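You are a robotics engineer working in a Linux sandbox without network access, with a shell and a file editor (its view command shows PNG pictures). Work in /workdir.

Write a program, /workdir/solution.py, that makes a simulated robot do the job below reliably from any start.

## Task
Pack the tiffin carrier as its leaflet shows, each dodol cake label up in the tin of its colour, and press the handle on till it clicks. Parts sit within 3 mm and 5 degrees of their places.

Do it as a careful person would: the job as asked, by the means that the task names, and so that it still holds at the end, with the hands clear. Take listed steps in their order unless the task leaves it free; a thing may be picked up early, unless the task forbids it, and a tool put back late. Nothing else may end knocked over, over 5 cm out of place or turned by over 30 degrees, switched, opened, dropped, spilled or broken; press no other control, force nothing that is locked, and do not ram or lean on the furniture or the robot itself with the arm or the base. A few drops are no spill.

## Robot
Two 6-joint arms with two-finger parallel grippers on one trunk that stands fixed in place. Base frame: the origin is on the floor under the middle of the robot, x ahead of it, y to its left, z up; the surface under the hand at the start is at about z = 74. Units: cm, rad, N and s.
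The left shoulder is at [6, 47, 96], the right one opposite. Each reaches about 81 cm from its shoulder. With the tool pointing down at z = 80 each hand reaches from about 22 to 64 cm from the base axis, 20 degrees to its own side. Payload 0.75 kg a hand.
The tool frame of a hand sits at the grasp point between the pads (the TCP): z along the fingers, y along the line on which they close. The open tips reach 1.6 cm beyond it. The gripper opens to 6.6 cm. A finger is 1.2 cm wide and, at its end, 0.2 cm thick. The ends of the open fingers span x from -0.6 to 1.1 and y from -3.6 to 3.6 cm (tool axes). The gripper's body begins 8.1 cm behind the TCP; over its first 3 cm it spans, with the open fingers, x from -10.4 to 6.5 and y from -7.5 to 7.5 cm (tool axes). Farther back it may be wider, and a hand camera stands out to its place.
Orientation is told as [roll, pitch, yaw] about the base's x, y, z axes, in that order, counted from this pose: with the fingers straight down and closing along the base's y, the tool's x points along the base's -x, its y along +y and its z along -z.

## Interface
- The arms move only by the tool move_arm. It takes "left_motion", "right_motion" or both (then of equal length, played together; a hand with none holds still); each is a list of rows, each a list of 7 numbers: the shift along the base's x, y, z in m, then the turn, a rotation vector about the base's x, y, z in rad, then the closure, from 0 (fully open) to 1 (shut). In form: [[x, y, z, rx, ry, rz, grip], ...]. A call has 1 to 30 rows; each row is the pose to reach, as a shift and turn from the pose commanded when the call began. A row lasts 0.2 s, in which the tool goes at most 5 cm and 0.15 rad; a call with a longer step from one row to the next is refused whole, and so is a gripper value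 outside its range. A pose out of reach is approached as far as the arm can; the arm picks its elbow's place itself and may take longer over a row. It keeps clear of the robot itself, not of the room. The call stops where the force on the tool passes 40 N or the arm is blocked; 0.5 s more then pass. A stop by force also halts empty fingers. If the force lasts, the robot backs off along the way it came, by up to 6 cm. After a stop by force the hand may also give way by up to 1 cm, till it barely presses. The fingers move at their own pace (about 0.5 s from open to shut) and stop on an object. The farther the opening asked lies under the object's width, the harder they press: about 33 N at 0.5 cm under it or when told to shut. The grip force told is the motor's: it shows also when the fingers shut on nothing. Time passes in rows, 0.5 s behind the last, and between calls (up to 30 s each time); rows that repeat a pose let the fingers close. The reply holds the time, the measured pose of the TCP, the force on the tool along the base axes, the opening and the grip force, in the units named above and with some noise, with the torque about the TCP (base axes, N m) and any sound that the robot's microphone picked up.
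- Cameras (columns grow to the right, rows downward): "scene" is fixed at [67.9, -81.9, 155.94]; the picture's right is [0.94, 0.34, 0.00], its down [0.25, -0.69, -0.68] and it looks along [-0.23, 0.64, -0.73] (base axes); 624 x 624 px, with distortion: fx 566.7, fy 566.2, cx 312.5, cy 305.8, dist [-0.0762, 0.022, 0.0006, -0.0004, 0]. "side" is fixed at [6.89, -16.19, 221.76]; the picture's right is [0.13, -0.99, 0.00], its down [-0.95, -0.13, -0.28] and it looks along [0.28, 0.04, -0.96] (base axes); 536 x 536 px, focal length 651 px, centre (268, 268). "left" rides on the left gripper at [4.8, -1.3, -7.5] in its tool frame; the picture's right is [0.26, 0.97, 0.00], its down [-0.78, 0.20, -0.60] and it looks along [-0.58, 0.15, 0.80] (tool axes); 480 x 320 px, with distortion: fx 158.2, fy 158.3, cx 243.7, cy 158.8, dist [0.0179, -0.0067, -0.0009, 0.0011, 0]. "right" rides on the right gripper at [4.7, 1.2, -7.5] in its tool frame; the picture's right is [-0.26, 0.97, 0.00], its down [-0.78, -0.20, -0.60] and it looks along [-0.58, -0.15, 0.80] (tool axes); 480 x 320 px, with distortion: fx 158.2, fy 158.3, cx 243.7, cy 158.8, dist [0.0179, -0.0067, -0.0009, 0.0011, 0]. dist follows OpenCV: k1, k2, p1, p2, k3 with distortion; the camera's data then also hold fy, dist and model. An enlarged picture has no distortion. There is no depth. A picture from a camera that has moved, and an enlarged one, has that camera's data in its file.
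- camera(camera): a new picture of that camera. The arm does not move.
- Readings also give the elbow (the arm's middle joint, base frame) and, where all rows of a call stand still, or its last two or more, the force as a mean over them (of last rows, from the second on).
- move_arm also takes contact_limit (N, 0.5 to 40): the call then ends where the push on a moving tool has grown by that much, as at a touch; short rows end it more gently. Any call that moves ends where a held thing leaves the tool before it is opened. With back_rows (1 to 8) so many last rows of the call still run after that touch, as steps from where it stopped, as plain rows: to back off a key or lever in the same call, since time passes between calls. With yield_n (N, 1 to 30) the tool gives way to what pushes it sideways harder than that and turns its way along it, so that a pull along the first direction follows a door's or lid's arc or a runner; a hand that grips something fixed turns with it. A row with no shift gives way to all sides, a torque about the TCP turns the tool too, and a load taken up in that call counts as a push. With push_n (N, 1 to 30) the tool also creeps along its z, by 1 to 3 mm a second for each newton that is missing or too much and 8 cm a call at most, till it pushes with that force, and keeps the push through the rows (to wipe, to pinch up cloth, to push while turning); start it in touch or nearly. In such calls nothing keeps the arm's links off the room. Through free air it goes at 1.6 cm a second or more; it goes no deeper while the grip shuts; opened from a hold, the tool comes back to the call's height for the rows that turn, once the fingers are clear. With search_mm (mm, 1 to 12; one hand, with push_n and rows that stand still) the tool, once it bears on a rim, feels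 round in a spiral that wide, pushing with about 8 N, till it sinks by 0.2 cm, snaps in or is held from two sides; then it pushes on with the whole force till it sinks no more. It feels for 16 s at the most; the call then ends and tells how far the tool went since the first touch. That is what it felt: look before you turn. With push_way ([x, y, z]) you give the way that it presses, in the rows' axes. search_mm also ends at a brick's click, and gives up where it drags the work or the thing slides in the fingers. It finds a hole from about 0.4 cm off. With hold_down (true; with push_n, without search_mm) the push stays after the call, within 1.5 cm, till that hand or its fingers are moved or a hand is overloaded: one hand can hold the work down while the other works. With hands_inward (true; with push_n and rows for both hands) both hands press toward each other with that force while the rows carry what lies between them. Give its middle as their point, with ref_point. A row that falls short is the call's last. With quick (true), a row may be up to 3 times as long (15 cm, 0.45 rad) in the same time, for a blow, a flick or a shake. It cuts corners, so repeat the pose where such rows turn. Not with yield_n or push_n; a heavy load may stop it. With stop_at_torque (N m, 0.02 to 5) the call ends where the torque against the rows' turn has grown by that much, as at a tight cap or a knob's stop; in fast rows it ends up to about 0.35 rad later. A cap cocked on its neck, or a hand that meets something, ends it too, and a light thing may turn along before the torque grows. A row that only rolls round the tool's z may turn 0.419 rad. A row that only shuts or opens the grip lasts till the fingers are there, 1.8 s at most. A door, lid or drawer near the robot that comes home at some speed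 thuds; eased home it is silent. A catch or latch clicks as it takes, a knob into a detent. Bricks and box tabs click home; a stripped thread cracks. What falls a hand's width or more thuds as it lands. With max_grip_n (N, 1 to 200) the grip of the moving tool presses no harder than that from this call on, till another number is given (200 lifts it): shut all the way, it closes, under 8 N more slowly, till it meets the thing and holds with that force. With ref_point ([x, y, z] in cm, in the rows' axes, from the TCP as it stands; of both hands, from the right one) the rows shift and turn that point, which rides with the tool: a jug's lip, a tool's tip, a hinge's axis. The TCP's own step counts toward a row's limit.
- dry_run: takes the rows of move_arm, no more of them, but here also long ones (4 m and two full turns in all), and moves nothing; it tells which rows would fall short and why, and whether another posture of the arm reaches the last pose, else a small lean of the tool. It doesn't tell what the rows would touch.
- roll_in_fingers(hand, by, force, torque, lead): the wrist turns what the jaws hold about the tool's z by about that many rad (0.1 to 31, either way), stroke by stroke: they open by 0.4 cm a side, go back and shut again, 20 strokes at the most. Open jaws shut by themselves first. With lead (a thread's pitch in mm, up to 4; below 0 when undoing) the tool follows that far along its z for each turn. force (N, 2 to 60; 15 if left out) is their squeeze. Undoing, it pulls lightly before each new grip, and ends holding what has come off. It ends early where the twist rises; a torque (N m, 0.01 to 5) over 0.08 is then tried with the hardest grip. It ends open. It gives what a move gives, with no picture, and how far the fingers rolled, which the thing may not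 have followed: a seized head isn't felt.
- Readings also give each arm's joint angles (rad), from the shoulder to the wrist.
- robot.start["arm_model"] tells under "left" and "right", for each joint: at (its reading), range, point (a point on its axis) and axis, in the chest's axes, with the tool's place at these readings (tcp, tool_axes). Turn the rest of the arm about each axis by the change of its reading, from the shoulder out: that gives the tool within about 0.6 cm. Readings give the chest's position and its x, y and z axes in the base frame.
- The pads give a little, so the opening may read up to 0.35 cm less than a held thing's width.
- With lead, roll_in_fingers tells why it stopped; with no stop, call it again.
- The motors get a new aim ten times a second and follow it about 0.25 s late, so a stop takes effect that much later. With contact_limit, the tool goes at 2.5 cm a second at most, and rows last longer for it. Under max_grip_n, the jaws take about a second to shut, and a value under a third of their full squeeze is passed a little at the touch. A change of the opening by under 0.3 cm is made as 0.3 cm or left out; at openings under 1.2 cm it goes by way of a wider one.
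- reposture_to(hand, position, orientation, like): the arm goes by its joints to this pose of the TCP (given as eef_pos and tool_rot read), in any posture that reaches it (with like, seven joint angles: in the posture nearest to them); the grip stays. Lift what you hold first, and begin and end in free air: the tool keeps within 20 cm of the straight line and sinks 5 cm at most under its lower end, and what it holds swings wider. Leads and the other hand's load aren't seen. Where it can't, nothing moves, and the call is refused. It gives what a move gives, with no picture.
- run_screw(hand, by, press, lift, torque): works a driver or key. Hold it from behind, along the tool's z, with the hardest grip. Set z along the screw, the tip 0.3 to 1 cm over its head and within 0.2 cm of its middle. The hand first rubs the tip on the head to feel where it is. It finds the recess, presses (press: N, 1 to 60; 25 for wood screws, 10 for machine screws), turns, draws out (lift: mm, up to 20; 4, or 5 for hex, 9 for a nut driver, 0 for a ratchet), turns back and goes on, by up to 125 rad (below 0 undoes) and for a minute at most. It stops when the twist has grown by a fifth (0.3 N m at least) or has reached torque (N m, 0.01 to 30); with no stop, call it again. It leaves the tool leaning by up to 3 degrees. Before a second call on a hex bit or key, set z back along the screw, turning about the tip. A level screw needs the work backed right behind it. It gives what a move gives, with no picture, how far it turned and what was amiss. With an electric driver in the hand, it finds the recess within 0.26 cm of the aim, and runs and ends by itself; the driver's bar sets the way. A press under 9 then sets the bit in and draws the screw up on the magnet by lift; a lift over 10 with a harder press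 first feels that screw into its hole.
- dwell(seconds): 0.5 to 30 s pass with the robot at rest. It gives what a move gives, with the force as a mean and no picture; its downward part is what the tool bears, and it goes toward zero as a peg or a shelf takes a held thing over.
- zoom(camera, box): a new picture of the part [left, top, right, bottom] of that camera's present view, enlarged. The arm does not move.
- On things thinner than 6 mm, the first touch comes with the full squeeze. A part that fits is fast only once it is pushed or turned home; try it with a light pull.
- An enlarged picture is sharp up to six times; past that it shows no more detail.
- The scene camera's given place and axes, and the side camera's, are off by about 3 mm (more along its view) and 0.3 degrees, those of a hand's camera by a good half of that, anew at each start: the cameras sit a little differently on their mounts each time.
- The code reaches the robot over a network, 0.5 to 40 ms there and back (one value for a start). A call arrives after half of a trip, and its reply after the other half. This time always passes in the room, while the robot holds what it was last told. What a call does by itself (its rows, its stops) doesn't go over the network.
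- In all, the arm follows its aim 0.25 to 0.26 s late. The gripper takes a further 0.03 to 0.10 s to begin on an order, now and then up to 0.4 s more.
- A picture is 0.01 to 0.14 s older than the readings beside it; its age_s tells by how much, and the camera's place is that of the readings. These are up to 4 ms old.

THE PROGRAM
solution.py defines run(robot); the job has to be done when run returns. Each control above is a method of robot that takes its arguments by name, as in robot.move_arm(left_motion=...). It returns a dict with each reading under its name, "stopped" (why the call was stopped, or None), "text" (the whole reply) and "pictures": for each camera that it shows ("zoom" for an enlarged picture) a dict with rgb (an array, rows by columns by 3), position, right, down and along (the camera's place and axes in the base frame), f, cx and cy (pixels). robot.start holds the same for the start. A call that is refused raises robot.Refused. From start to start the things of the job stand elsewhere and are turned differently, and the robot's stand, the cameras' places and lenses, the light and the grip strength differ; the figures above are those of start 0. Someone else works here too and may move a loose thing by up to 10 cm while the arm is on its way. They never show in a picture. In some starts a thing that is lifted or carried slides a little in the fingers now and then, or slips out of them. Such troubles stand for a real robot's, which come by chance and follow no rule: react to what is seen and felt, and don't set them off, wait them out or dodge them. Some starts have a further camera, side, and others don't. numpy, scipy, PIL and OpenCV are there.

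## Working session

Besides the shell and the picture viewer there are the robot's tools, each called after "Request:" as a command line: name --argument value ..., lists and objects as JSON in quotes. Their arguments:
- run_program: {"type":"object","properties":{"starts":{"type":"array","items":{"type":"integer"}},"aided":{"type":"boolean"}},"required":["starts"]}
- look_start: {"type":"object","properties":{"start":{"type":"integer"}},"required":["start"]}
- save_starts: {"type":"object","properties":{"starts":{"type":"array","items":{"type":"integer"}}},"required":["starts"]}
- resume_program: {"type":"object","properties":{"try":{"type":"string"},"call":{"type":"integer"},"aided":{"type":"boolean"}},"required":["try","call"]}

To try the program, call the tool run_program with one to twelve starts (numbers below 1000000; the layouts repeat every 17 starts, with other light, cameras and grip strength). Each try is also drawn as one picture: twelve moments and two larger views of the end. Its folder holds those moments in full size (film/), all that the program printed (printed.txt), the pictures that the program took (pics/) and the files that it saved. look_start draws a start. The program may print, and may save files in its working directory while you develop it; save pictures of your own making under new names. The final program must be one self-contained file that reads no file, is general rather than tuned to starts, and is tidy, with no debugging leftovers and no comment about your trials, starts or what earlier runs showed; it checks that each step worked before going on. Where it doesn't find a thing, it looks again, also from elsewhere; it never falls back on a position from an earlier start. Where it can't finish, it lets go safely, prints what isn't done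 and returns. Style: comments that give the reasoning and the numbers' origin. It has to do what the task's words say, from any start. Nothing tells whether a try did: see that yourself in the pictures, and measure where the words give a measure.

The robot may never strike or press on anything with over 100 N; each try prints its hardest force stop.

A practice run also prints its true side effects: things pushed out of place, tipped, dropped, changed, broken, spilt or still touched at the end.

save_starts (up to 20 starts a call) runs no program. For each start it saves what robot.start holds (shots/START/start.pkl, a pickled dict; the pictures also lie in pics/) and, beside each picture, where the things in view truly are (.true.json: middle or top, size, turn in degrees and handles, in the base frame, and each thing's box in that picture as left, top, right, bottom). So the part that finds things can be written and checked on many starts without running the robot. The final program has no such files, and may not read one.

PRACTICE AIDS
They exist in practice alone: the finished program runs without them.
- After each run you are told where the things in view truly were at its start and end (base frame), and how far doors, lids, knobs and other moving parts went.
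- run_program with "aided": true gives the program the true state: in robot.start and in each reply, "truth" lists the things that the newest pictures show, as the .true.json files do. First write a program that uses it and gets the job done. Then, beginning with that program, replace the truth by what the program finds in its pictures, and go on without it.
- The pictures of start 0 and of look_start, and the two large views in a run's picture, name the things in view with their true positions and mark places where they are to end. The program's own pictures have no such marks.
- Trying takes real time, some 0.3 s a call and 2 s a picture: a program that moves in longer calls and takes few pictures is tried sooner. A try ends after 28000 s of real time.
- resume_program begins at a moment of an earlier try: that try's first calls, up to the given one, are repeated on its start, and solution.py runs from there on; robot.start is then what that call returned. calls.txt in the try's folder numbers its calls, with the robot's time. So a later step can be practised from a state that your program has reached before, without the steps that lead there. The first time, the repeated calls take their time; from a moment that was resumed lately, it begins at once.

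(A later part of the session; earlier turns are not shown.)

```bash
cd /workdir; cp -r src tmp/src_018; python tmp/s.py 018; cat tmp/d.sh
```

```text
101 | lid/r pc/r handle/r base/r GC:7<0> yt/l YT:8<1> YC:6<1> rt/l 
  354 untracked red tin as {'purple tin': np.float64(0.0)} 0.63 vs[0.3 0.3 0.1 t0/0 y-0]
  354 survey: boards=2 missing=['red tin']
  399 look round: boards=2 missing=[]
   RT:7<1> 
  456 untracked base as {} 0.62 vs[0.3 0.3 0.0 t0/0 y-0]
   RC 
  551 NOTE reseat [ 0.37 -0. 0.01] true[0.2 -0.2 0.0 t0]
  570 NOTE reseat [ 0.19 -0.01 0.02] true[0.1 -0.1 0.0 t0]
  :16<0> 
  601 untracked base as {} 0.59 vs[0.3 0.2 0.1 t0/0 y-0]
   pt/l 
  629 untracked base as {} 0.59 vs[0.3 0.2 0.0 t0/0 y-0]
   PT:6<1> 
  682 untracked base as {} 0.62 vs[0.2 0.3 0.0 t0/0 y0]
   PC:5<1> 
  730 untracked base as {} 0.60 vs[0.2 0.3 0.0 t0/0 y-0]
   LID:4<1> 
  777 untracked base as {} 0.65 vs[0.4 0.4 0.1 t0/0 y-0]
   HANDLE p12 p16 p20 p25*:2<0> n=834
103 | lid/r 
  35 untracked yellow cake as {'green cake': 27.90642306906661, 'yellow cake': 0.0, 'red cake': 35.9999999999999
   base/r 
  63 untracked yellow cake as {'green cake': 27.911313484512338, 'yellow cake': 0.0, 'red cake': 35.999999999999
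   GC:7<1> 
  126 untracked yellow cake as {'green cake': 28.841544268333056, 'yellow cake': 0.0, 'red cake': 35.99999999999
   yt/l 
  155 untracked purple cake as {'purple cake': 0.0} 0.39 vs[-0.3 0.3 -0.0 t0/0 y0]
  155 untracked yellow cake as {'green cake': 28.952084049860538, 'yellow cake': 0.0, 'red cake': 35.99999999999
   YT:8<1> 
  213 untracked yellow cake as {'green cake': 27.824774987728276, 'yellow cake': 0.0, 'red cake': 35.99999999999
   YC:7<0> 
  268 untracked base as {} 0.58 vs[-0.3 0.1 0.1 t0/0 y0]
   rt/l 
  293 untracked base as {} 0.58 vs[-0.3 0.1 0.1 t0/0 y0]
   RT:6<1> RC:8<1> 
  406 untracked base as {} 0.57 vs[-0.2 0.0 0.1 t0/0 y-1]
   pt/l 
  430 untracked base as {} 0.57 vs[-0.2 0.0 0.1 t0/0 y-1]
   PT:5<1> PC 
  528 ## stops so far: 1, the hardest at 40 N / stopped in row 3 (right hand): the force on the tool passed its 
  528 T right arm stopped in row 3 (right hand): the force on the tool passed its limit at 40 N (the readings ar
  529 ## stops so far: 1, the hardest at 40 N
  530 ## stops so far: 1, the hardest at 40 N
  531 ## stops so far: 1, the hardest at 40 N
  532 ## stops so far: 1, the hardest at 40 N
  534 ## stops so far: 1, the hardest at 40 N
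  535 ## stops so far: 1, the hardest at 40 N
  536 ## stops so far: 1, the hardest at 40 N
  537 ## stops so far: 1, the hardest at 40 N
  538 ## stops so far: 1, the hardest at 40 N
  541 untracked base as {} 0.62 vs[-0.2 0.0 0.1 t0/0 y-0]
   PC 
  543 ## stops so far: 1, the hardest at 40 N
  544 ## stops so far: 1, the hardest at 40 N
  545 ## stops so far: 1, the hardest at 40 N
  547 ## stops so far: 1, the hardest at 40 N
  549 ## stops so far: 1, the hardest at 40 N
  550 ## stops so far: 1, the hardest at 40 N
  551 ## stops so far: 1, the hardest at 40 N
  552 ## stops so far: 1, the hardest at 40 N
  553 ## stops so far: 1, the hardest at 40 N
  555 ## stops so far: 1, the hardest at 40 N
  556 ## stops so far: 1, the hardest at 40 N
  557 ## stops so far: 1, the hardest at 40 N
  558 ## stops so far: 1, the hardest at 40 N
  561 ## stops so far: 1, the hardest at 40 N
  562 ## stops so far: 1, the hardest at 40 N
  563 ## stops so far: 1, the hardest at 40 N
  566 ## stops so far: 1, the hardest at 40 N
  569 ## stops so far: 1, the hardest at 40 N
  570 ## stops so far: 1, the hardest at 40 N
  573 ## stops so far: 1, the hardest at 40 N
  576 ## stops so far: 1, the hardest at 40 N
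  577 ## stops so far: 1, the hardest at 40 N
  578 ## stops so far: 1, the hardest at 40 N
  581 ## stops so far: 1, the hardest at 40 N
  584 ## stops so far: 1, the hardest at 40 N
  587 ## stops so far: 1, the hardest at 40 N
  588 ## stops so far: 1, the hardest at 40 N
  589 ## stops so far: 1, the hardest at 40 N
  590 ## stops so far: 1, the hardest at 40 N
  591 ## stops so far: 1, the hardest at 40 N
  592 ## stops so far: 1, the hardest at 40 N
  593 ## stops so far: 1, the hardest at 40 N
  594 ## stops so far: 1, the hardest at 40 N
  597 ## stops so far: 1, the hardest at 40 N
  598 ## stops so far: 1, the hardest at 40 N
  599 ## stops so far: 1, the hardest at 40 N
  600 ## stops so far: 1, the hardest at 40 N
  601 ## stops so far: 1, the hardest at 40 N
  602 ## stops so far: 1, the hardest at 40 N
  603 ## stops so far: 1, the hardest at 40 N
  604 ## stops so far: 1, the hardest at 40 N
  607 ## stops so far: 1, the hardest at 40 N
  608 ## stops so far: 1, the hardest at 40 N
  609 ## stops so far: 1, the hardest at 40 N
  610 ## stops so far: 1, the hardest at 40 N
  611 ## stops so far: 1, the hardest at 40 N
  612 ## stops so far: 1, the hardest at 40 N
  613 ## stops so far: 1, the hardest at 40 N
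  614 ## stops so far: 1, the hardest at 40 N
  617 ## stops so far: 1, the hardest at 40 N
  618 ## stops so far: 1, the hardest at 40 N
  619 ## stops so far: 1, the hardest at 40 N
  620 ## stops so far: 1, the hardest at 40 N
  621 ## stops so far: 1, the hardest at 40 N
  622 ## stops so far: 1, the hardest at 40 N
  623 ## stops so far: 1, the hardest at 40 N
  624 ## stops so far: 1, the hardest at 40 N
  627 ## stops so far: 1, the hardest at 40 N
  628 ## stops so far: 1, the hardest at 40 N
  629 ## stops so far: 1, the hardest at 40 N
  630 ## stops so far: 1, the hardest at 40 N
  631 ## stops so far: 1, the hardest at 40 N
  632 ## stops so far: 1, the hardest at 40 N
  633 ## stops so far: 1, the hardest at 40 N
  634 ## stops so far: 1, the hardest at 40 N
  637 ## stops so far: 1, the hardest at 40 N
  640 ## stops so far: 1, the hardest at 40 N
  641 ## stops so far: 1, the hardest at 40 N
  642 ## stops so far: 1, the hardest at 40 N
  643 ## stops so far: 1, the hardest at 40 N
  644 ## stops so far: 1, the hardest at 40 N
  645 ## stops so far: 1, the hardest at 40 N
  646 ## stops so far: 1, the hardest at 40 N
  647 ## stops so far: 1, the hardest at 40 N
  650 ## stops so far: 1, the hardest at 40 N
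  651 ## stops so far: 1, the hardest at 40 N
  652 ## stops so far: 1, the hardest at 40 N
  653 ## stops so far: 1, the hardest at 40 N
  654 ## stops so far: 1, the hardest at 40 N
  655 ## stops so far: 1, the hardest at 40 N
  656 ## stops so far: 1, the hardest at 40 N
  657 ## stops so far: 1, the hardest at 40 N
  660 ## stops so far: 1, the hardest at 40 N
  661 ## stops so far: 1, the hardest at 40 N
  662 ## stops so far: 1, the hardest at 40 N
  663 ## stops so far: 1, the hardest at 40 N
  664 ## stops so far: 1, the hardest at 40 N
  665 ## stops so far: 1, the hardest at 40 N
  666 ## stops so far: 1, the hardest at 40 N
  667 ## stops so far: 1, the hardest at 40 N
  670 ## stops so far: 1, the hardest at 40 N
  671 ## stops so far: 1, the hardest at 40 N
  672 ## stops so far: 1, the hardest at 40 N
  675 ## stops so far: 1, the hardest at 40 N
  676 ## stops so far: 1, the hardest at 40 N
  677 ## stops so far: 1, the hardest at 40 N
  679 NOTE reseat [ 0.73 -0.09 0. ] true[0.5 -0.6 0.0 t0]
  680 ## stops so far: 1, the hardest at 40 N
  681 ## stops so far: 1, the hardest at 40 N
  682 ## stops so far: 1, the hardest at 40 N
  683 ## stops so far: 1, the hardest at 40 N
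  685 NOTE reseat [ 0.71 -0.27 0.01] true[0.5 -0.6 0.0 t0]
  686 ## stops so far: 1, the hardest at 40 N
  687 ## stops so far: 1, the hardest at 40 N
  688 ## stops so far: 1, the hardest at 40 N
  690 NOTE reseat [ 0.76 -0.06 0. ] true[0.5 -0.6 0.0 t0]
  691 ## stops so far: 1, the hardest at 40 N
  692 ## stops so far: 1, the hardest at 40 N
  693 ## stops so far: 1, the hardest at 40 N
  694 ## stops so far: 1, the hardest at 40 N
  696 NOTE reseat [ 1.53 -0.41 0.02] true[0.5 -0.6 0.0 t0]
  697 ## stops so far: 1, the hardest at 40 N
  698 ## stops so far: 1, the hardest at 40 N
  699 ## stops so far: 1, the hardest at 40 N
  701 NOTE reseat [ 1.63 -0.42 0.02] true[0.5 -0.6 0.0 t0]
  702 ## stops so far: 1, the hardest at 40 N
  :16<8> 
  703 ## stops so far: 1, the hardest at 40 N
  704 ## stops so far: 1, the hardest at 40 N
  705 ## stops so far: 1, the hardest at 40 N
  706 ## stops so far: 1, the hardest at 40 N
  709 untracked base as {} 0.63 vs[-0.3 0.0 0.1 t0/0 y-0]
   LID 
  711 ## stops so far: 1, the hardest at 40 N
  712 ## stops so far: 1, the hardest at 40 N
  713 ## stops so far: 1, the hardest at 40 N
  715 ## stops so far: 1, the hardest at 40 N
  717 ## stops so far: 1, the hardest at 40 N
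  718 ## stops so far: 1, the hardest at 40 N
  719 ## stops so far: 1, the hardest at 40 N
  720 ## stops so far: 1, the hardest at 40 N
  721 ## stops so far: 1, the hardest at 40 N
  722 ## stops so far: 1, the hardest at 40 N
  724 T right arm stopped in row 5 (right hand): the held thing left the tool; the commanded pose is now the mea
  725 ## stops so far: 1, the hardest at 40 N
  726 ## stops so far: 1, the hardest at 40 N
  727 ## stops so far: 1, the hardest at 40 N
  728 ## stops so far: 1, the hardest at 40 N
  731 untracked base as {} 0.64 vs[-0.3 0.1 0.1 t0/0 y-0]
   LID 
  736 ## stops so far: 1, the hardest at 40 N
  737 ## stops so far: 1, the hardest at 40 N
  738 ## stops so far: 1, the hardest at 40 N
  740 ## stops so far: 1, the hardest at 40 N
  742 ## stops so far: 1, the hardest at 40 N
  743 ## stops so far: 1, the hardest at 40 N
  744 ## stops so far: 1, the hardest at 40 N
  745 ## stops so far: 1, the hardest at 40 N
  746 ## stops so far: 1, the hardest at 40 N
  748 ## stops so far: 1, the hardest at 40 N
  749 ## stops so far: 1, the hardest at 40 N
  752 ## stops so far: 1, the hardest at 40 N
  755 ## stops so far: 1, the hardest at 40 N
  756 ## stops so far: 1, the hardest at 40 N
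  759 ## stops so far: 1, the hardest at 40 N
  762 ## stops so far: 1, the hardest at 40 N
  763 ## stops so far: 1, the hardest at 40 N
  766 ## stops so far: 1, the hardest at 40 N
  769 ## stops so far: 1, the hardest at 40 N
  772 ## stops so far: 1, the hardest at 40 N
  773 ## stops so far: 1, the hardest at 40 N
  774 ## stops so far: 1, the hardest at 40 N
  777 ## stops so far: 1, the hardest at 40 N
  778 ## stops so far: 1, the hardest at 40 N
  779 ## stops so far: 1, the hardest at 40 N
  780 ## stops so far: 1, the hardest at 40 N
  781 ## stops so far: 1, the hardest at 40 N
  782 ## stops so far: 1, the hardest at 40 N
  783 ## stops so far: 1, the hardest at 40 N
  784 ## stops so far: 1, the hardest at 40 N
  787 ## stops so far: 1, the hardest at 40 N
  788 ## stops so far: 1, the hardest at 40 N
  789 ## stops so far: 1, the hardest at 40 N
  790 ## stops so far: 1, the hardest at 40 N
  793 ## stops so far: 1, the hardest at 40 N
  794 ## stops so far: 1, the hardest at 40 N
  796 NOTE reseat [0.17 0.14 0.11] true[0.1 -0.1 -0.1 t0]
  797 ## stops so far: 1, the hardest at 40 N
  798 ## stops so far: 1, the hardest at 40 N
  799 ## stops so far: 1, the hardest at 40 N
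  800 ## stops so far: 1, the hardest at 40 N
  803 ## stops so far: 1, the hardest at 40 N
  806 ## stops so far: 1, the hardest at 40 N
  807 ## stops so far: 1, the hardest at 40 N
  808 ## stops so far: 1, the hardest at 40 N
  811 ## stops so far: 1, the hardest at 40 N
  812 ## stops so far: 1, the hardest at 40 N
  813 ## stops so far: 1, the hardest at 40 N
  814 ## stops so far: 1, the hardest at 40 N
  :10<2> 
  817 ## stops so far: 1, the hardest at 40 N
  818 ## stops so far: 1, the hardest at 40 N
  819 ## stops so far: 1, the hardest at 40 N
  822 untracked base as {} 0.66 vs[-0.1 0.0 0.0 t0/0 y-1]
   handle/r 
  824 ## stops so far: 1, the hardest at 40 N
  825 ## stops so far: 1, the hardest at 40 N
  826 ## stops so far: 1, the hardest at 40 N
  828 ## stops so far: 1, the hardest at 40 N
  829 ## stops so far: 1, the hardest at 40 N
  831 ## stops so far: 1, the hardest at 40 N
  832 ## stops so far: 1, the hardest at 40 N
  833 ## stops so far: 1, the hardest at 40 N
  834 ## stops so far: 1, the hardest at 40 N
  835 ## stops so far: 1, the hardest at 40 N
  836 ## stops so far: 1, the hardest at 40 N
  838 ## stops so far: 1, the hardest at 40 N
  840 ## stops so far: 1, the hardest at 40 N
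  841 ## stops so far: 1, the hardest at 40 N
  842 ## stops so far: 1, the hardest at 40 N
  843 ## stops so far: 1, the hardest at 40 N
  844 ## stops so far: 1, the hardest at 40 N
  845 ## stops so far: 1, the hardest at 40 N
  846 ## stops so far: 1, the hardest at 40 N
  849 untracked base as {} 0.67 vs[-0.1 -0.0 0.0 t0/0 y-1]
   HANDLE 
  851 ## stops so far: 1, the hardest at 40 N
  852 ## stops so far: 1, the hardest at 40 N
  853 ## stops so far: 1, the hardest at 40 N
  855 ## stops so far: 1, the hardest at 40 N
  857 ## stops so far: 1, the hardest at 40 N
  858 ## stops so far: 1, the hardest at 40 N
  859 ## stops so far: 1, the hardest at 40 N
  860 ## stops so far: 1, the hardest at 40 N
  861 ## stops so far: 1, the hardest at 40 N
  862 ## stops so far: 1, the hardest at 40 N
  864 ## stops so far: 1, the hardest at 40 N
  865 ## stops so far: 1, the hardest at 40 N
  866 ## stops so far: 1, the hardest at 40 N
  867 ## stops so far: 1, the hardest at 40 N
  870 ## stops so far: 1, the hardest at 40 N
  873 ## stops so far: 1, the hardest at 40 N
  874 ## stops so far: 1, the hardest at 40 N
  875 ## stops so far: 1, the hardest at 40 N
  876 ## stops so far: 1, the hardest at 40 N
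  877 ## stops so far: 1, the hardest at 40 N
  878 ## stops so far: 1, the hardest at 40 N
  879 ## stops so far: 1, the hardest at 40 N
  880 ## stops so far: 1, the hardest at 40 N
  883 ## stops so far: 1, the hardest at 40 N
  886 ## stops so far: 1, the hardest at 40 N
  887 ## stops so far: 1, the hardest at 40 N
  888 ## stops so far: 1, the hardest at 40 N
  889 ## stops so far: 1, the hardest at 40 N
  892 ## stops so far: 1, the hardest at 40 N
  893 ## stops so far: 1, the hardest at 40 N
  894 ## stops so far: 1, the hardest at 40 N
  895 ## stops so far: 1, the hardest at 40 N
  897 ## stops so far: 1, the hardest at 40 N
  899 ## stops so far: 1, the hardest at 40 N
  900 ## stops so far: 1, the hardest at 40 N
  901 ## stops so far: 1, the hardest at 40 N
  902 ## stops so far: 1, the hardest at 40 N
  902 T fingers shut to 1.38 cm, so not on the handle
  903 ## stops so far: 1, the hardest at 40 N
  904 ## stops so far: 1, the hardest at 40 N
  905 ## stops so far: 1, the hardest at 40 N
  906 ## stops so far: 1, the hardest at 40 N
  909 ## stops so far: 1, the hardest at 40 N
  910 ## stops so far: 1, the hardest at 40 N
  911 ## stops so far: 1, the hardest at 40 N
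  913 ## stops so far: 1, the hardest at 40 N
  914 ## stops so far: 1, the hardest at 40 N
  916 ## stops so far: 1, the hardest at 40 N
  917 ## stops so far: 1, the hardest at 40 N
  918 ## stops so far: 1, the hardest at 40 N
  919 ## stops so far: 1, the hardest at 40 N
  920 ## stops so far: 1, the hardest at 40 N
  921 ## stops so far: 1, the hardest at 40 N
  921 T fingers shut to 1.4 cm, so not on the handle
  922 ## stops so far: 1, the hardest at 40 N
  923 ## stops so far: 1, the hardest at 40 N
< truncated lines 326-592 >
...hardest at 43 N
  319 ## stops so far: 1, the hardest at 43 N
  321 ## stops so far: 1, the hardest at 43 N
  323 ## stops so far: 1, the hardest at 43 N
  324 ## stops so far: 1, the hardest at 43 N
  325 ## stops so far: 1, the hardest at 43 N
  326 ## stops so far: 1, the hardest at 43 N
  327 ## stops so far: 1, the hardest at 43 N
  328 ## stops so far: 1, the hardest at 43 N
  331 untracked base as {} 0.63 vs[0.0 0.3 0.1 t0/0 y-0]
   RT 
  333 ## stops so far: 1, the hardest at 43 N
  334 ## stops so far: 1, the hardest at 43 N
  335 ## stops so far: 1, the hardest at 43 N
  337 ## stops so far: 1, the hardest at 43 N
  339 ## stops so far: 1, the hardest at 43 N
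  340 ## stops so far: 1, the hardest at 43 N
  341 ## stops so far: 1, the hardest at 43 N
  342 ## stops so far: 1, the hardest at 43 N
  343 ## stops so far: 1, the hardest at 43 N
  345 ## stops so far: 1, the hardest at 43 N
  346 ## stops so far: 1, the hardest at 43 N
  349 ## stops so far: 1, the hardest at 43 N
  350 ## stops so far: 1, the hardest at 43 N
  353 ## stops so far: 1, the hardest at 43 N
  354 ## stops so far: 1, the hardest at 43 N
  357 ## stops so far: 1, the hardest at 43 N
  358 ## stops so far: 1, the hardest at 43 N
  361 ## stops so far: 1, the hardest at 43 N
  364 ## stops so far: 1, the hardest at 43 N
  367 ## stops so far: 1, the hardest at 43 N
  370 ## stops so far: 1, the hardest at 43 N
  371 ## stops so far: 1, the hardest at 43 N
  372 ## stops so far: 1, the hardest at 43 N
  373 ## stops so far: 1, the hardest at 43 N
  :6<0> 
  376 ## stops so far: 1, the hardest at 43 N
  377 ## stops so far: 1, the hardest at 43 N
  378 ## stops so far: 1, the hardest at 43 N
  381 untracked base as {} 0.66 vs[0.0 0.3 0.0 t0/0 y-0]
   RC 
  383 ## stops so far: 1, the hardest at 43 N
  384 ## stops so far: 1, the hardest at 43 N
  385 ## stops so far: 1, the hardest at 43 N
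  387 ## stops so far: 1, the hardest at 43 N
  389 ## stops so far: 1, the hardest at 43 N
  390 ## stops so far: 1, the hardest at 43 N
  391 ## stops so far: 1, the hardest at 43 N
  392 ## stops so far: 1, the hardest at 43 N
  393 ## stops so far: 1, the hardest at 43 N
  395 ## stops so far: 1, the hardest at 43 N
  396 ## stops so far: 1, the hardest at 43 N
  399 ## stops so far: 1, the hardest at 43 N
  402 ## stops so far: 1, the hardest at 43 N
  405 ## stops so far: 1, the hardest at 43 N
  406 ## stops so far: 1, the hardest at 43 N
  409 ## stops so far: 1, the hardest at 43 N
  410 ## stops so far: 1, the hardest at 43 N
  411 ## stops so far: 1, the hardest at 43 N
  412 ## stops so far: 1, the hardest at 43 N
  415 ## stops so far: 1, the hardest at 43 N
  416 ## stops so far: 1, the hardest at 43 N
  417 ## stops so far: 1, the hardest at 43 N
  418 ## stops so far: 1, the hardest at 43 N
  421 ## stops so far: 1, the hardest at 43 N
  422 ## stops so far: 1, the hardest at 43 N
  423 ## stops so far: 1, the hardest at 43 N
  424 ## stops so far: 1, the hardest at 43 N
  425 ## stops so far: 1, the hardest at 43 N
  428 ## stops so far: 1, the hardest at 43 N
  429 ## stops so far: 1, the hardest at 43 N
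  430 ## stops so far: 1, the hardest at 43 N
  :6<0> 
  433 ## stops so far: 1, the hardest at 43 N
  434 ## stops so far: 1, the hardest at 43 N
  435 ## stops so far: 1, the hardest at 43 N
  438 untracked base as {} 0.64 vs[0.0 0.3 0.0 t0/0 y-0]
   pt/l 
  440 ## stops so far: 1, the hardest at 43 N
  441 ## stops so far: 1, the hardest at 43 N
  443 ## stops so far: 1, the hardest at 43 N
  445 ## stops so far: 1, the hardest at 43 N
  446 ## stops so far: 1, the hardest at 43 N
  447 ## stops so far: 1, the hardest at 43 N
  448 ## stops so far: 1, the hardest at 43 N
  449 ## stops so far: 1, the hardest at 43 N
  451 ## stops so far: 1, the hardest at 43 N
  453 ## stops so far: 1, the hardest at 43 N
  454 ## stops so far: 1, the hardest at 43 N
  455 ## stops so far: 1, the hardest at 43 N
  456 ## stops so far: 1, the hardest at 43 N
  457 ## stops so far: 1, the hardest at 43 N
  458 ## stops so far: 1, the hardest at 43 N
  461 untracked base as {} 0.63 vs[0.0 0.3 0.0 t0/0 y-0]
   PT 
  463 ## stops so far: 1, the hardest at 43 N
  464 ## stops so far: 1, the hardest at 43 N
  465 ## stops so far: 1, the hardest at 43 N
  467 ## stops so far: 1, the hardest at 43 N
  469 ## stops so far: 1, the hardest at 43 N
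  470 ## stops so far: 1, the hardest at 43 N
  471 ## stops so far: 1, the hardest at 43 N
  472 ## stops so far: 1, the hardest at 43 N
  473 ## stops so far: 1, the hardest at 43 N
  475 ## stops so far: 1, the hardest at 43 N
  476 ## stops so far: 1, the hardest at 43 N
  479 ## stops so far: 1, the hardest at 43 N
  482 ## stops so far: 1, the hardest at 43 N
  483 ## stops so far: 1, the hardest at 43 N
  486 ## stops so far: 1, the hardest at 43 N
  487 ## stops so far: 1, the hardest at 43 N
  490 ## stops so far: 1, the hardest at 43 N
  491 ## stops so far: 1, the hardest at 43 N
  492 ## stops so far: 1, the hardest at 43 N
  495 ## stops so far: 1, the hardest at 43 N
  498 ## stops so far: 1, the hardest at 43 N
  501 ## stops so far: 1, the hardest at 43 N
  502 ## stops so far: 1, the hardest at 43 N
  503 ## stops so far: 1, the hardest at 43 N
  504 ## stops so far: 1, the hardest at 43 N
  :6<1> 
  507 ## stops so far: 1, the hardest at 43 N
  508 ## stops so far: 1, the hardest at 43 N
  509 ## stops so far: 1, the hardest at 43 N
  512 untracked base as {} 0.65 vs[-0.0 0.3 0.1 t0/0 y-0]
   PC 
  514 ## stops so far: 1, the hardest at 43 N
  515 ## stops so far: 1, the hardest at 43 N
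  516 ## stops so far: 1, the hardest at 43 N
  518 ## stops so far: 1, the hardest at 43 N
  520 ## stops so far: 1, the hardest at 43 N
  521 ## stops so far: 1, the hardest at 43 N
  522 ## stops so far: 1, the hardest at 43 N
  523 ## stops so far: 1, the hardest at 43 N
  524 ## stops so far: 1, the hardest at 43 N
  526 ## stops so far: 1, the hardest at 43 N
  527 ## stops so far: 1, the hardest at 43 N
  530 ## stops so far: 1, the hardest at 43 N
  533 ## stops so far: 1, the hardest at 43 N
  534 ## stops so far: 1, the hardest at 43 N
  537 ## stops so far: 1, the hardest at 43 N
  538 ## stops so far: 1, the hardest at 43 N
  539 ## stops so far: 1, the hardest at 43 N
  540 ## stops so far: 1, the hardest at 43 N
  543 ## stops so far: 1, the hardest at 43 N
  544 ## stops so far: 1, the hardest at 43 N
  545 ## stops so far: 1, the hardest at 43 N
  546 ## stops so far: 1, the hardest at 43 N
  547 ## stops so far: 1, the hardest at 43 N
  548 ## stops so far: 1, the hardest at 43 N
  551 ## stops so far: 1, the hardest at 43 N
  552 ## stops so far: 1, the hardest at 43 N
  553 ## stops so far: 1, the hardest at 43 N
  :4<0> 
  556 ## stops so far: 1, the hardest at 43 N
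  557 ## stops so far: 1, the hardest at 43 N
  558 ## stops so far: 1, the hardest at 43 N
  561 untracked base as {} 0.64 vs[-0.0 0.3 0.1 t0/0 y0]
   LID 
  563 ## stops so far: 1, the hardest at 43 N
  564 ## stops so far: 1, the hardest at 43 N
  565 ## stops so far: 1, the hardest at 43 N
  567 ## stops so far: 1, the hardest at 43 N
  569 ## stops so far: 1, the hardest at 43 N
  570 ## stops so far: 1, the hardest at 43 N
  571 ## stops so far: 1, the hardest at 43 N
  572 ## stops so far: 1, the hardest at 43 N
  573 ## stops so far: 1, the hardest at 43 N
  575 ## stops so far: 1, the hardest at 43 N
  576 ## stops so far: 1, the hardest at 43 N
  579 ## stops so far: 1, the hardest at 43 N
  582 ## stops so far: 1, the hardest at 43 N
  583 ## stops so far: 1, the hardest at 43 N
  586 ## stops so far: 1, the hardest at 43 N
  587 ## stops so far: 1, the hardest at 43 N
  588 ## stops so far: 1, the hardest at 43 N
  591 ## stops so far: 1, the hardest at 43 N
  592 ## stops so far: 1, the hardest at 43 N
  593 ## stops so far: 1, the hardest at 43 N
  594 ## stops so far: 1, the hardest at 43 N
  :3<1> 
  597 ## stops so far: 1, the hardest at 43 N
  598 ## stops so far: 1, the hardest at 43 N
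  599 ## stops so far: 1, the hardest at 43 N
  602 untracked base as {} 0.69 vs[-0.0 0.4 0.1 t0/0 y0]
   HANDLE 
  604 ## stops so far: 1, the hardest at 43 N
  605 ## stops so far: 1, the hardest at 43 N
  606 ## stops so far: 1, the hardest at 43 N
  608 ## stops so far: 1, the hardest at 43 N
  610 ## stops so far: 1, the hardest at 43 N
  611 ## stops so far: 1, the hardest at 43 N
  612 ## stops so far: 1, the hardest at 43 N
  613 ## stops so far: 1, the hardest at 43 N
  614 ## stops so far: 1, the hardest at 43 N
  615 ## stops so far: 1, the hardest at 43 N
  617 ## stops so far: 1, the hardest at 43 N
  618 ## stops so far: 1, the hardest at 43 N
  619 ## stops so far: 1, the hardest at 43 N
  622 ## stops so far: 1, the hardest at 43 N
  625 ## stops so far: 1, the hardest at 43 N
  628 ## stops so far: 1, the hardest at 43 N
  629 ## stops so far: 1, the hardest at 43 N
  630 ## stops so far: 1, the hardest at 43 N
  631 ## stops so far: 1, the hardest at 43 N
  634 ## stops so far: 1, the hardest at 43 N
  635 ## stops so far: 1, the hardest at 43 N
  636 ## stops so far: 1, the hardest at 43 N
  638 ## stops so far: 1, the hardest at 43 N
  640 ## stops so far: 1, the hardest at 43 N
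  641 ## stops so far: 1, the hardest at 43 N
  642 ## stops so far: 1, the hardest at 43 N
  643 ## stops so far: 1, the hardest at 43 N
  644 ## stops so far: 1, the hardest at 43 N
   p12 p16* 
  646 ## stops so far: 1, the hardest at 43 N
  647 ## stops so far: 1, the hardest at 43 N
  648 ## stops so far: 1, the hardest at 43 N
  :2<0> 
  651 ## stops so far: 1, the hardest at 43 N
  652 ## stops so far: 1, the hardest at 43 N
  653 ## stops so far: 1, the hardest at 43 N
   n=653
5012 | lid/r 
  41 untracked yellow cake as {'yellow cake': 0.0, 'red cake': 36.0} 0.35 vs[0.6 0.3 -0.0 t11/12 y0]
  42 untracked yellow cake as {'yellow cake': 0.0, 'red cake': 36.0} 0.38 vs[0.6 0.2 -0.0 t11/12 y0]
   yc/r base/r 
  97 untracked base as {'base': 0.0, 'yellow tin': 44.11667705651604} 0.38 vs[0.3 0.1 0.1 t0/0 y12]
   GC:6<0> yt/l YT:8<1> YC 
  286 NOTE reseat [ 0.1 -0.06 0. ] true[0.0 0.0 0.0 t0]
  :6<0> rt/l 
  303 T left hand's camera does not show the red tin where it was
   rt/l RT:8<1> 
  405 untracked base as {} 0.53 vs[0.3 0.1 0.1 t0/0 y-0]
   RC:6<0> 
  464 untracked base as {} 0.53 vs[0.3 0.1 0.0 t0/0 y-0]
   pt/l 
  494 untracked base as {} 0.53 vs[0.3 0.1 0.0 t0/0 y-0]
   PT:5<0> 
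  542 untracked base as {} 0.55 vs[0.4 0.1 0.1 t0/0 y-0]
   PC:4<1> 
  587 untracked base as {} 0.59 vs[0.3 0.1 0.1 t0/0 y1]
   LID:3<1> 
  631 untracked base as {} 0.60 vs[0.4 0.3 0.0 t0/0 y2]
   HANDLE p12*:2<0> n=681
5030 | handle/r base/r gc/r GC:7<1> yt/l YT:9<1> yc/r 
  267 ## stops so far: 1, the hardest at 43 N / stopped in row 2 (right hand): the force on the tool passed its 
  267 T right arm stopped in row 2 (right hand): the force on the tool passed its limit at 43 N (the readings ar
  268 ## stops so far: 1, the hardest at 43 N
  270 ## stops so far: 1, the hardest at 43 N
  271 ## stops so far: 1, the hardest at 43 N
  272 ## stops so far: 1, the hardest at 43 N
  273 ## stops so far: 1, the hardest at 43 N
  274 ## stops so far: 1, the hardest at 43 N
  275 ## stops so far: 1, the hardest at 43 N
  276 ## stops so far: 1, the hardest at 43 N
   yc/l 
  284 ## stops so far: 1, the hardest at 43 N
  285 ## stops so far: 1, the hardest at 43 N
  286 ## stops so far: 1, the hardest at 43 N
  287 ## stops so far: 1, the hardest at 43 N
  288 T left hand's camera does not show the yellow cake where it was
  289 ## stops so far: 1, the hardest at 43 N
  290 ## stops so far: 1, the hardest at 43 N
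   yc/r 
  298 ## stops so far: 1, the hardest at 43 N
  299 ## stops so far: 1, the hardest at 43 N
  300 ## stops so far: 1, the hardest at 43 N
  302 ## stops so far: 1, the hardest at 43 N
  304 ## stops so far: 1, the hardest at 43 N
  305 ## stops so far: 1, the hardest at 43 N
  306 ## stops so far: 1, the hardest at 43 N
  307 ## stops so far: 1, the hardest at 43 N
  308 ## stops so far: 1, the hardest at 43 N
  310 ## stops so far: 1, the hardest at 43 N
  312 ## stops so far: 1, the hardest at 43 N
  313 ## stops so far: 1, the hardest at 43 N
  314 ## stops so far: 1, the hardest at 43 N
  315 ## stops so far: 2, the hardest at 43 N / stopped in row 4 (right hand): the force on the tool passed its 
  315 T right arm stopped in row 4 (right hand): the force on the tool passed its limit at 41 N (the readings ar
  316 ## stops so far: 2, the hardest at 43 N
  318 ## stops so far: 2, the hardest at 43 N
  319 ## stops so far: 2, the hardest at 43 N
  320 ## stops so far: 2, the hardest at 43 N
  321 ## stops so far: 3, the hardest at 43 N / stopped in row 7 (right hand): the force on the tool passed its 
  321 T right arm stopped in row 7 (right hand): the force on the tool passed its limit at 40 N (the readings ar
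  322 ## stops so far: 3, the hardest at 43 N
  324 ## stops so far: 3, the hardest at 43 N
  325 ## stops so far: 3, the hardest at 43 N
  326 ## stops so far: 3, the hardest at 43 N
  327 ## stops so far: 4, the hardest at 43 N / stopped in row 6 (right hand): the force on the tool passed its 
  327 T right arm stopped in row 6 (right hand): the force on the tool passed its limit at 40 N (the readings ar
  328 ## stops so far: 4, the hardest at 43 N
  330 ## stops so far: 4, the hardest at 43 N
  331 ## stops so far: 4, the hardest at 43 N
  332 ## stops so far: 4, the hardest at 43 N
  333 ## stops so far: 5, the hardest at 43 N / stopped in row 6 (right hand): the force on the tool passed its 
  334 ## stops so far: 5, the hardest at 43 N / stopped in row 2 (right hand): the force on the tool changed by 
  335 ## stops so far: 5, the hardest at 43 N
  336 ## stops so far: 5, the hardest at 43 N
  337 ## stops so far: 5, the hardest at 43 N
  338 ## stops so far: 5, the hardest at 43 N
  339 ## stops so far: 5, the hardest at 43 N
   n=339
5033 | lid/r base/r 
  51 T right arm stopped in row 6 (right hand): the held thing left the tool; the commanded pose is now the meas
   base/r GC:7<1> yt/l YT:8<1> YC:6<1> 
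  295 untracked base as {} 0.57 vs[0.1 -0.3 0.1 t0/0 y1]
   rt/l 
  322 untracked base as {} 0.56 vs[0.1 -0.3 0.1 t0/0 y1]
   RT:6<1> 
  373 untracked base as {} 0.58 vs[0.1 -0.3 0.1 t0/0 y1]
   RC:5<0> 
  426 untracked base as {} 0.55 vs[0.1 -0.3 0.1 t0/0 y1]
   pt/l 
  455 untracked base as {} 0.55 vs[0.1 -0.3 0.1 t0/0 y1]
   PT:6<1> 
  509 untracked base as {} 0.59 vs[0.1 -0.3 0.1 t0/0 y-1]
   PC:4<1> 
  559 untracked base as {} 0.60 vs[0.0 -0.3 0.0 t0/0 y-1]
   LID:4<1> 
  605 untracked base as {} 0.65 vs[0.0 -0.3 0.0 t0/0 y-1]
   handle/r 
  633 untracked base as {} 0.64 vs[0.0 -0.3 0.0 t0/0 y-1]
   HANDLE p12 p16*:4<0> n=697
#!/bin/sh
# d.sh RUN [regex]  : filtered debug log
grep -E "${2:-MOVE|TROUBLE|##|watch|gate|down|released|press|Error|cpu}" /workdir/runs/$1/dbg.txt | cut -c1-${3:-170} | tr -s ' '
```

```bash
cd /workdir; ls; wc -l src/*; cat tmp/s.py; cat tmp/dev.py
```

```text
build.py
pics
runs
shots
solution.py
src
start0
tmp
   134 src/10_maths.py
   230 src/20_arm.py
   156 src/30_shapes.py
   149 src/35_parts.py
   271 src/40_vision.py
   198 src/50_survey.py
   222 src/60_cell.py
   377 src/70_plan.py
   180 src/80_work.py
   417 src/85_pack.py
  2334 total
# s.py RUNPREFIX : compact summary of the debug logs
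import sys,glob,re
for d in sorted(glob.glob(f'/workdir/runs/{sys.argv[1]}*')):
    out=[];W=[];G=[]
    try: lines=open(d+'/dbg.txt').readlines()
    except OSError: print(d,'no log');continue
    for l in lines:
        l=re.sub(r' +',' ',l.strip());t=l.split(' ')
        if len(t)<2: continue
        if t[1]=='MOVE':
            m=re.match(r'(\d+) MOVE (.*) (\w)\w+ final=(\w)\w+ lean=(\d+)',l);nm=m[2];nm=''.join(w[0] for w in nm.split()) if ' ' in nm else nm
            out.append(f"{nm.upper() if m[4]=='T' else nm+'/'+m[3]}");W=[];G=[]
        elif t[1]=='gate': G.append(t[2])
        elif t[1]=='DONE':
            m=re.search(r'true\[(\S+) (\S+) (\S+) t(\d+)',l)
            out[-1]+=':%d'%len(G)+('<%d>'%round(10*(float(m[1])**2+float(m[2])**2)**.5) if m else '')+('!z%s t%s'%(m[3],m[4]) if m and (abs(float(m[3]))>.25 or int(m[4])>2) else '')
        elif t[1]=='press': out.append('p%s%s'%(t[2],'*'*int(t[3])))
        elif t[1]=='##' and ('snap' in l or 'left the tool' in l): pass
        elif t[1] in('TROUBLE','##','NOTE','untracked') or 'Error' in l or t[1]=='look' or (t[1]=='survey:' and not l.endswith('missing=[]')): out.append('\n  '+l.replace('TROUBLE the ','T ').replace('out of reach, approached as far as the arm can','oor')[:110]+'\n  ')
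        elif t[1]=='cpu': out.append('n='+t[0])
    print(d.split('start')[-1],'|',re.sub(r'\n  \s*\n','\n',' '.join(out)))


import pickle, traceback, time, re
TRUTH = {}
class Rec:
    """records all calls"""
    def __init__(s, robot):
        s._r = robot; s.start = robot.start; s.Refused = robot.Refused; s.log = [('start', {}, robot.start)]; s.sounds = []; s.n = 0
    def __getattr__(s, n):
        def f(**kw):
            r = getattr(s._r, n)(**kw); s.log.append((n, kw, dict(r, pictures={c: dict(p, rgb=cv2.imencode('.png', p['rgb'])[1].tobytes()) for c, p in r.get('pictures', {}).items()}))); s.n += 1
            TRUTH.update({t['name']: t for t in r.get('truth', [])})
            extra = [l for l in r['text'].split('\n') if n != 'zoom' and not re.match(r'(time|left_|right_|chest|left joints|right joints)', l)]
            if extra: s.sounds += extra; dbg('  ## ' + ' / '.join(extra)[:300])
            return r
        return f
    def heard(s):
        o, s.sounds = s.sounds, []; return len(o)
    def tag(s, name, **kw): s.log.append(('tag', dict(name=name, **kw), {}))
    def save(s): pickle.dump(s.log, open('log.pkl', 'wb'))
DBG = []; REC = [None]
def dbg(t): DBG.append('%3d %s' % (REC[0].n if REC[0] else 0, t))
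def fmt(d): return '(%.2f %.2f %.2f|%.1f %.1f %.1f)' % (*d[:3], *(d[3:] / DEG))
def true_name(n): return dict(base='green tiffin tin', lid='tiffin lid', handle='tiffin handle').get(n) or n.replace(' tin', ' tiffin tin').replace(' cake', ' dodol cake')
OFF = dict(base=-5.45, tin=2.25, cake=1.3, lid=-.8, handle=-2.45)
def centre(p): return p.T[:3, 3] - OFF[p.kind] * p.T[:3, 2]
def vs(p):
    t = TRUTH.get(true_name(p.name))
    if not t: return ''
    return 'vs[%.1f %.1f %.1f t%.0f/%d y%.0f]' % (*(centre(p) - t['centre']), tilt_of(p.T) / DEG, t['tilt'], 0 if p.round else wrap(yaw_of(p.T) / DEG - t['yaw'], 180))
def vs_rel(p, c):
    t, u = TRUTH.get(true_name(p.name)), TRUTH.get(true_name('base'))
    if not (t and u): return ''
    return 'rel[%.2f %.2f %.2f t%d/%d y%.0f]' % (*(centre(p) - centre(c) - t['centre'] + u['centre']), t['tilt'], u['tilt'], 0 if p.round else wrap((yaw_of(p.T) - yaw_of(c.T)) / DEG - t['yaw'] + u['yaw'], 180))
def dbg_parts(cell, what):
    if REC[0]: REC[0].tag(what, parts={n: p.T for n, p in cell.parts.items()}, boards=list(cell.boards), packed=cell.packed, truth=dict(TRUTH))
    bad = [f'{n} {vs(p)}' for n, p in cell.parts.items() if true_name(n) in TRUTH and norm(centre(p) - TRUTH[true_name(n)]['centre']) > 1.3]
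    dbg(f'{what}: boards={len(cell.boards)} missing={cell.missing} {bad or ""}')
def dbg_watch(free, poses, scores, fits):
    far, near, carrier, part = [copy.copy(k) for k in free]
    far.T, near.T, carrier.T, part.T = poses
    dbg(f"   watch {np.round(100*np.array(scores)).astype(int)} {np.argmax([sum(f[0]) for f in fits])} dt={norm(difference(near.prior,near.T)[:3]):.2f} {vs_rel(part,carrier)}")
    if REC[0]: REC[0].tag('watch', far=far.camera, near=near.camera, tool=near.T, carrier=carrier.T, part=part.T, pname=part.name, truth=dict(TRUTH))
def dbg_lead(*a): pass
def dbg_handle(*a): pass
def dbg_track(p, name, s):
    if p.name not in name or s < p.sizes.least: dbg(f'  untracked {p.name} as {name} {s:.2f} {vs(p)}')
def true_misfit(p):
    t, b = TRUTH.get(true_name(p.name)), TRUTH.get(true_name('base'))
    if not (t and b): return ''
    d = np.array(t['centre']) - b['centre'] + [0, 0, 5.45 + OFF[p.kind] - SEATS[p.name]]
    return 'true[%.1f %.1f %.1f t%d]' % (*d, t['tilt'])
real_run = run
def run(robot):
    REC[0] = robot = Rec(robot); t0 = time.process_time()
    try: real_run(robot)
    except Exception:
        dbg(traceback.format_exc()); print(traceback.format_exc()[-400:])
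    finally:
        dbg('cpu %.0f mem %d' % (time.process_time() - t0, __import__('resource').getrusage(0).ru_maxrss // 1024)); open('dbg.txt', 'w').write('\n'.join(DBG) + '\n'); robot.save()
```

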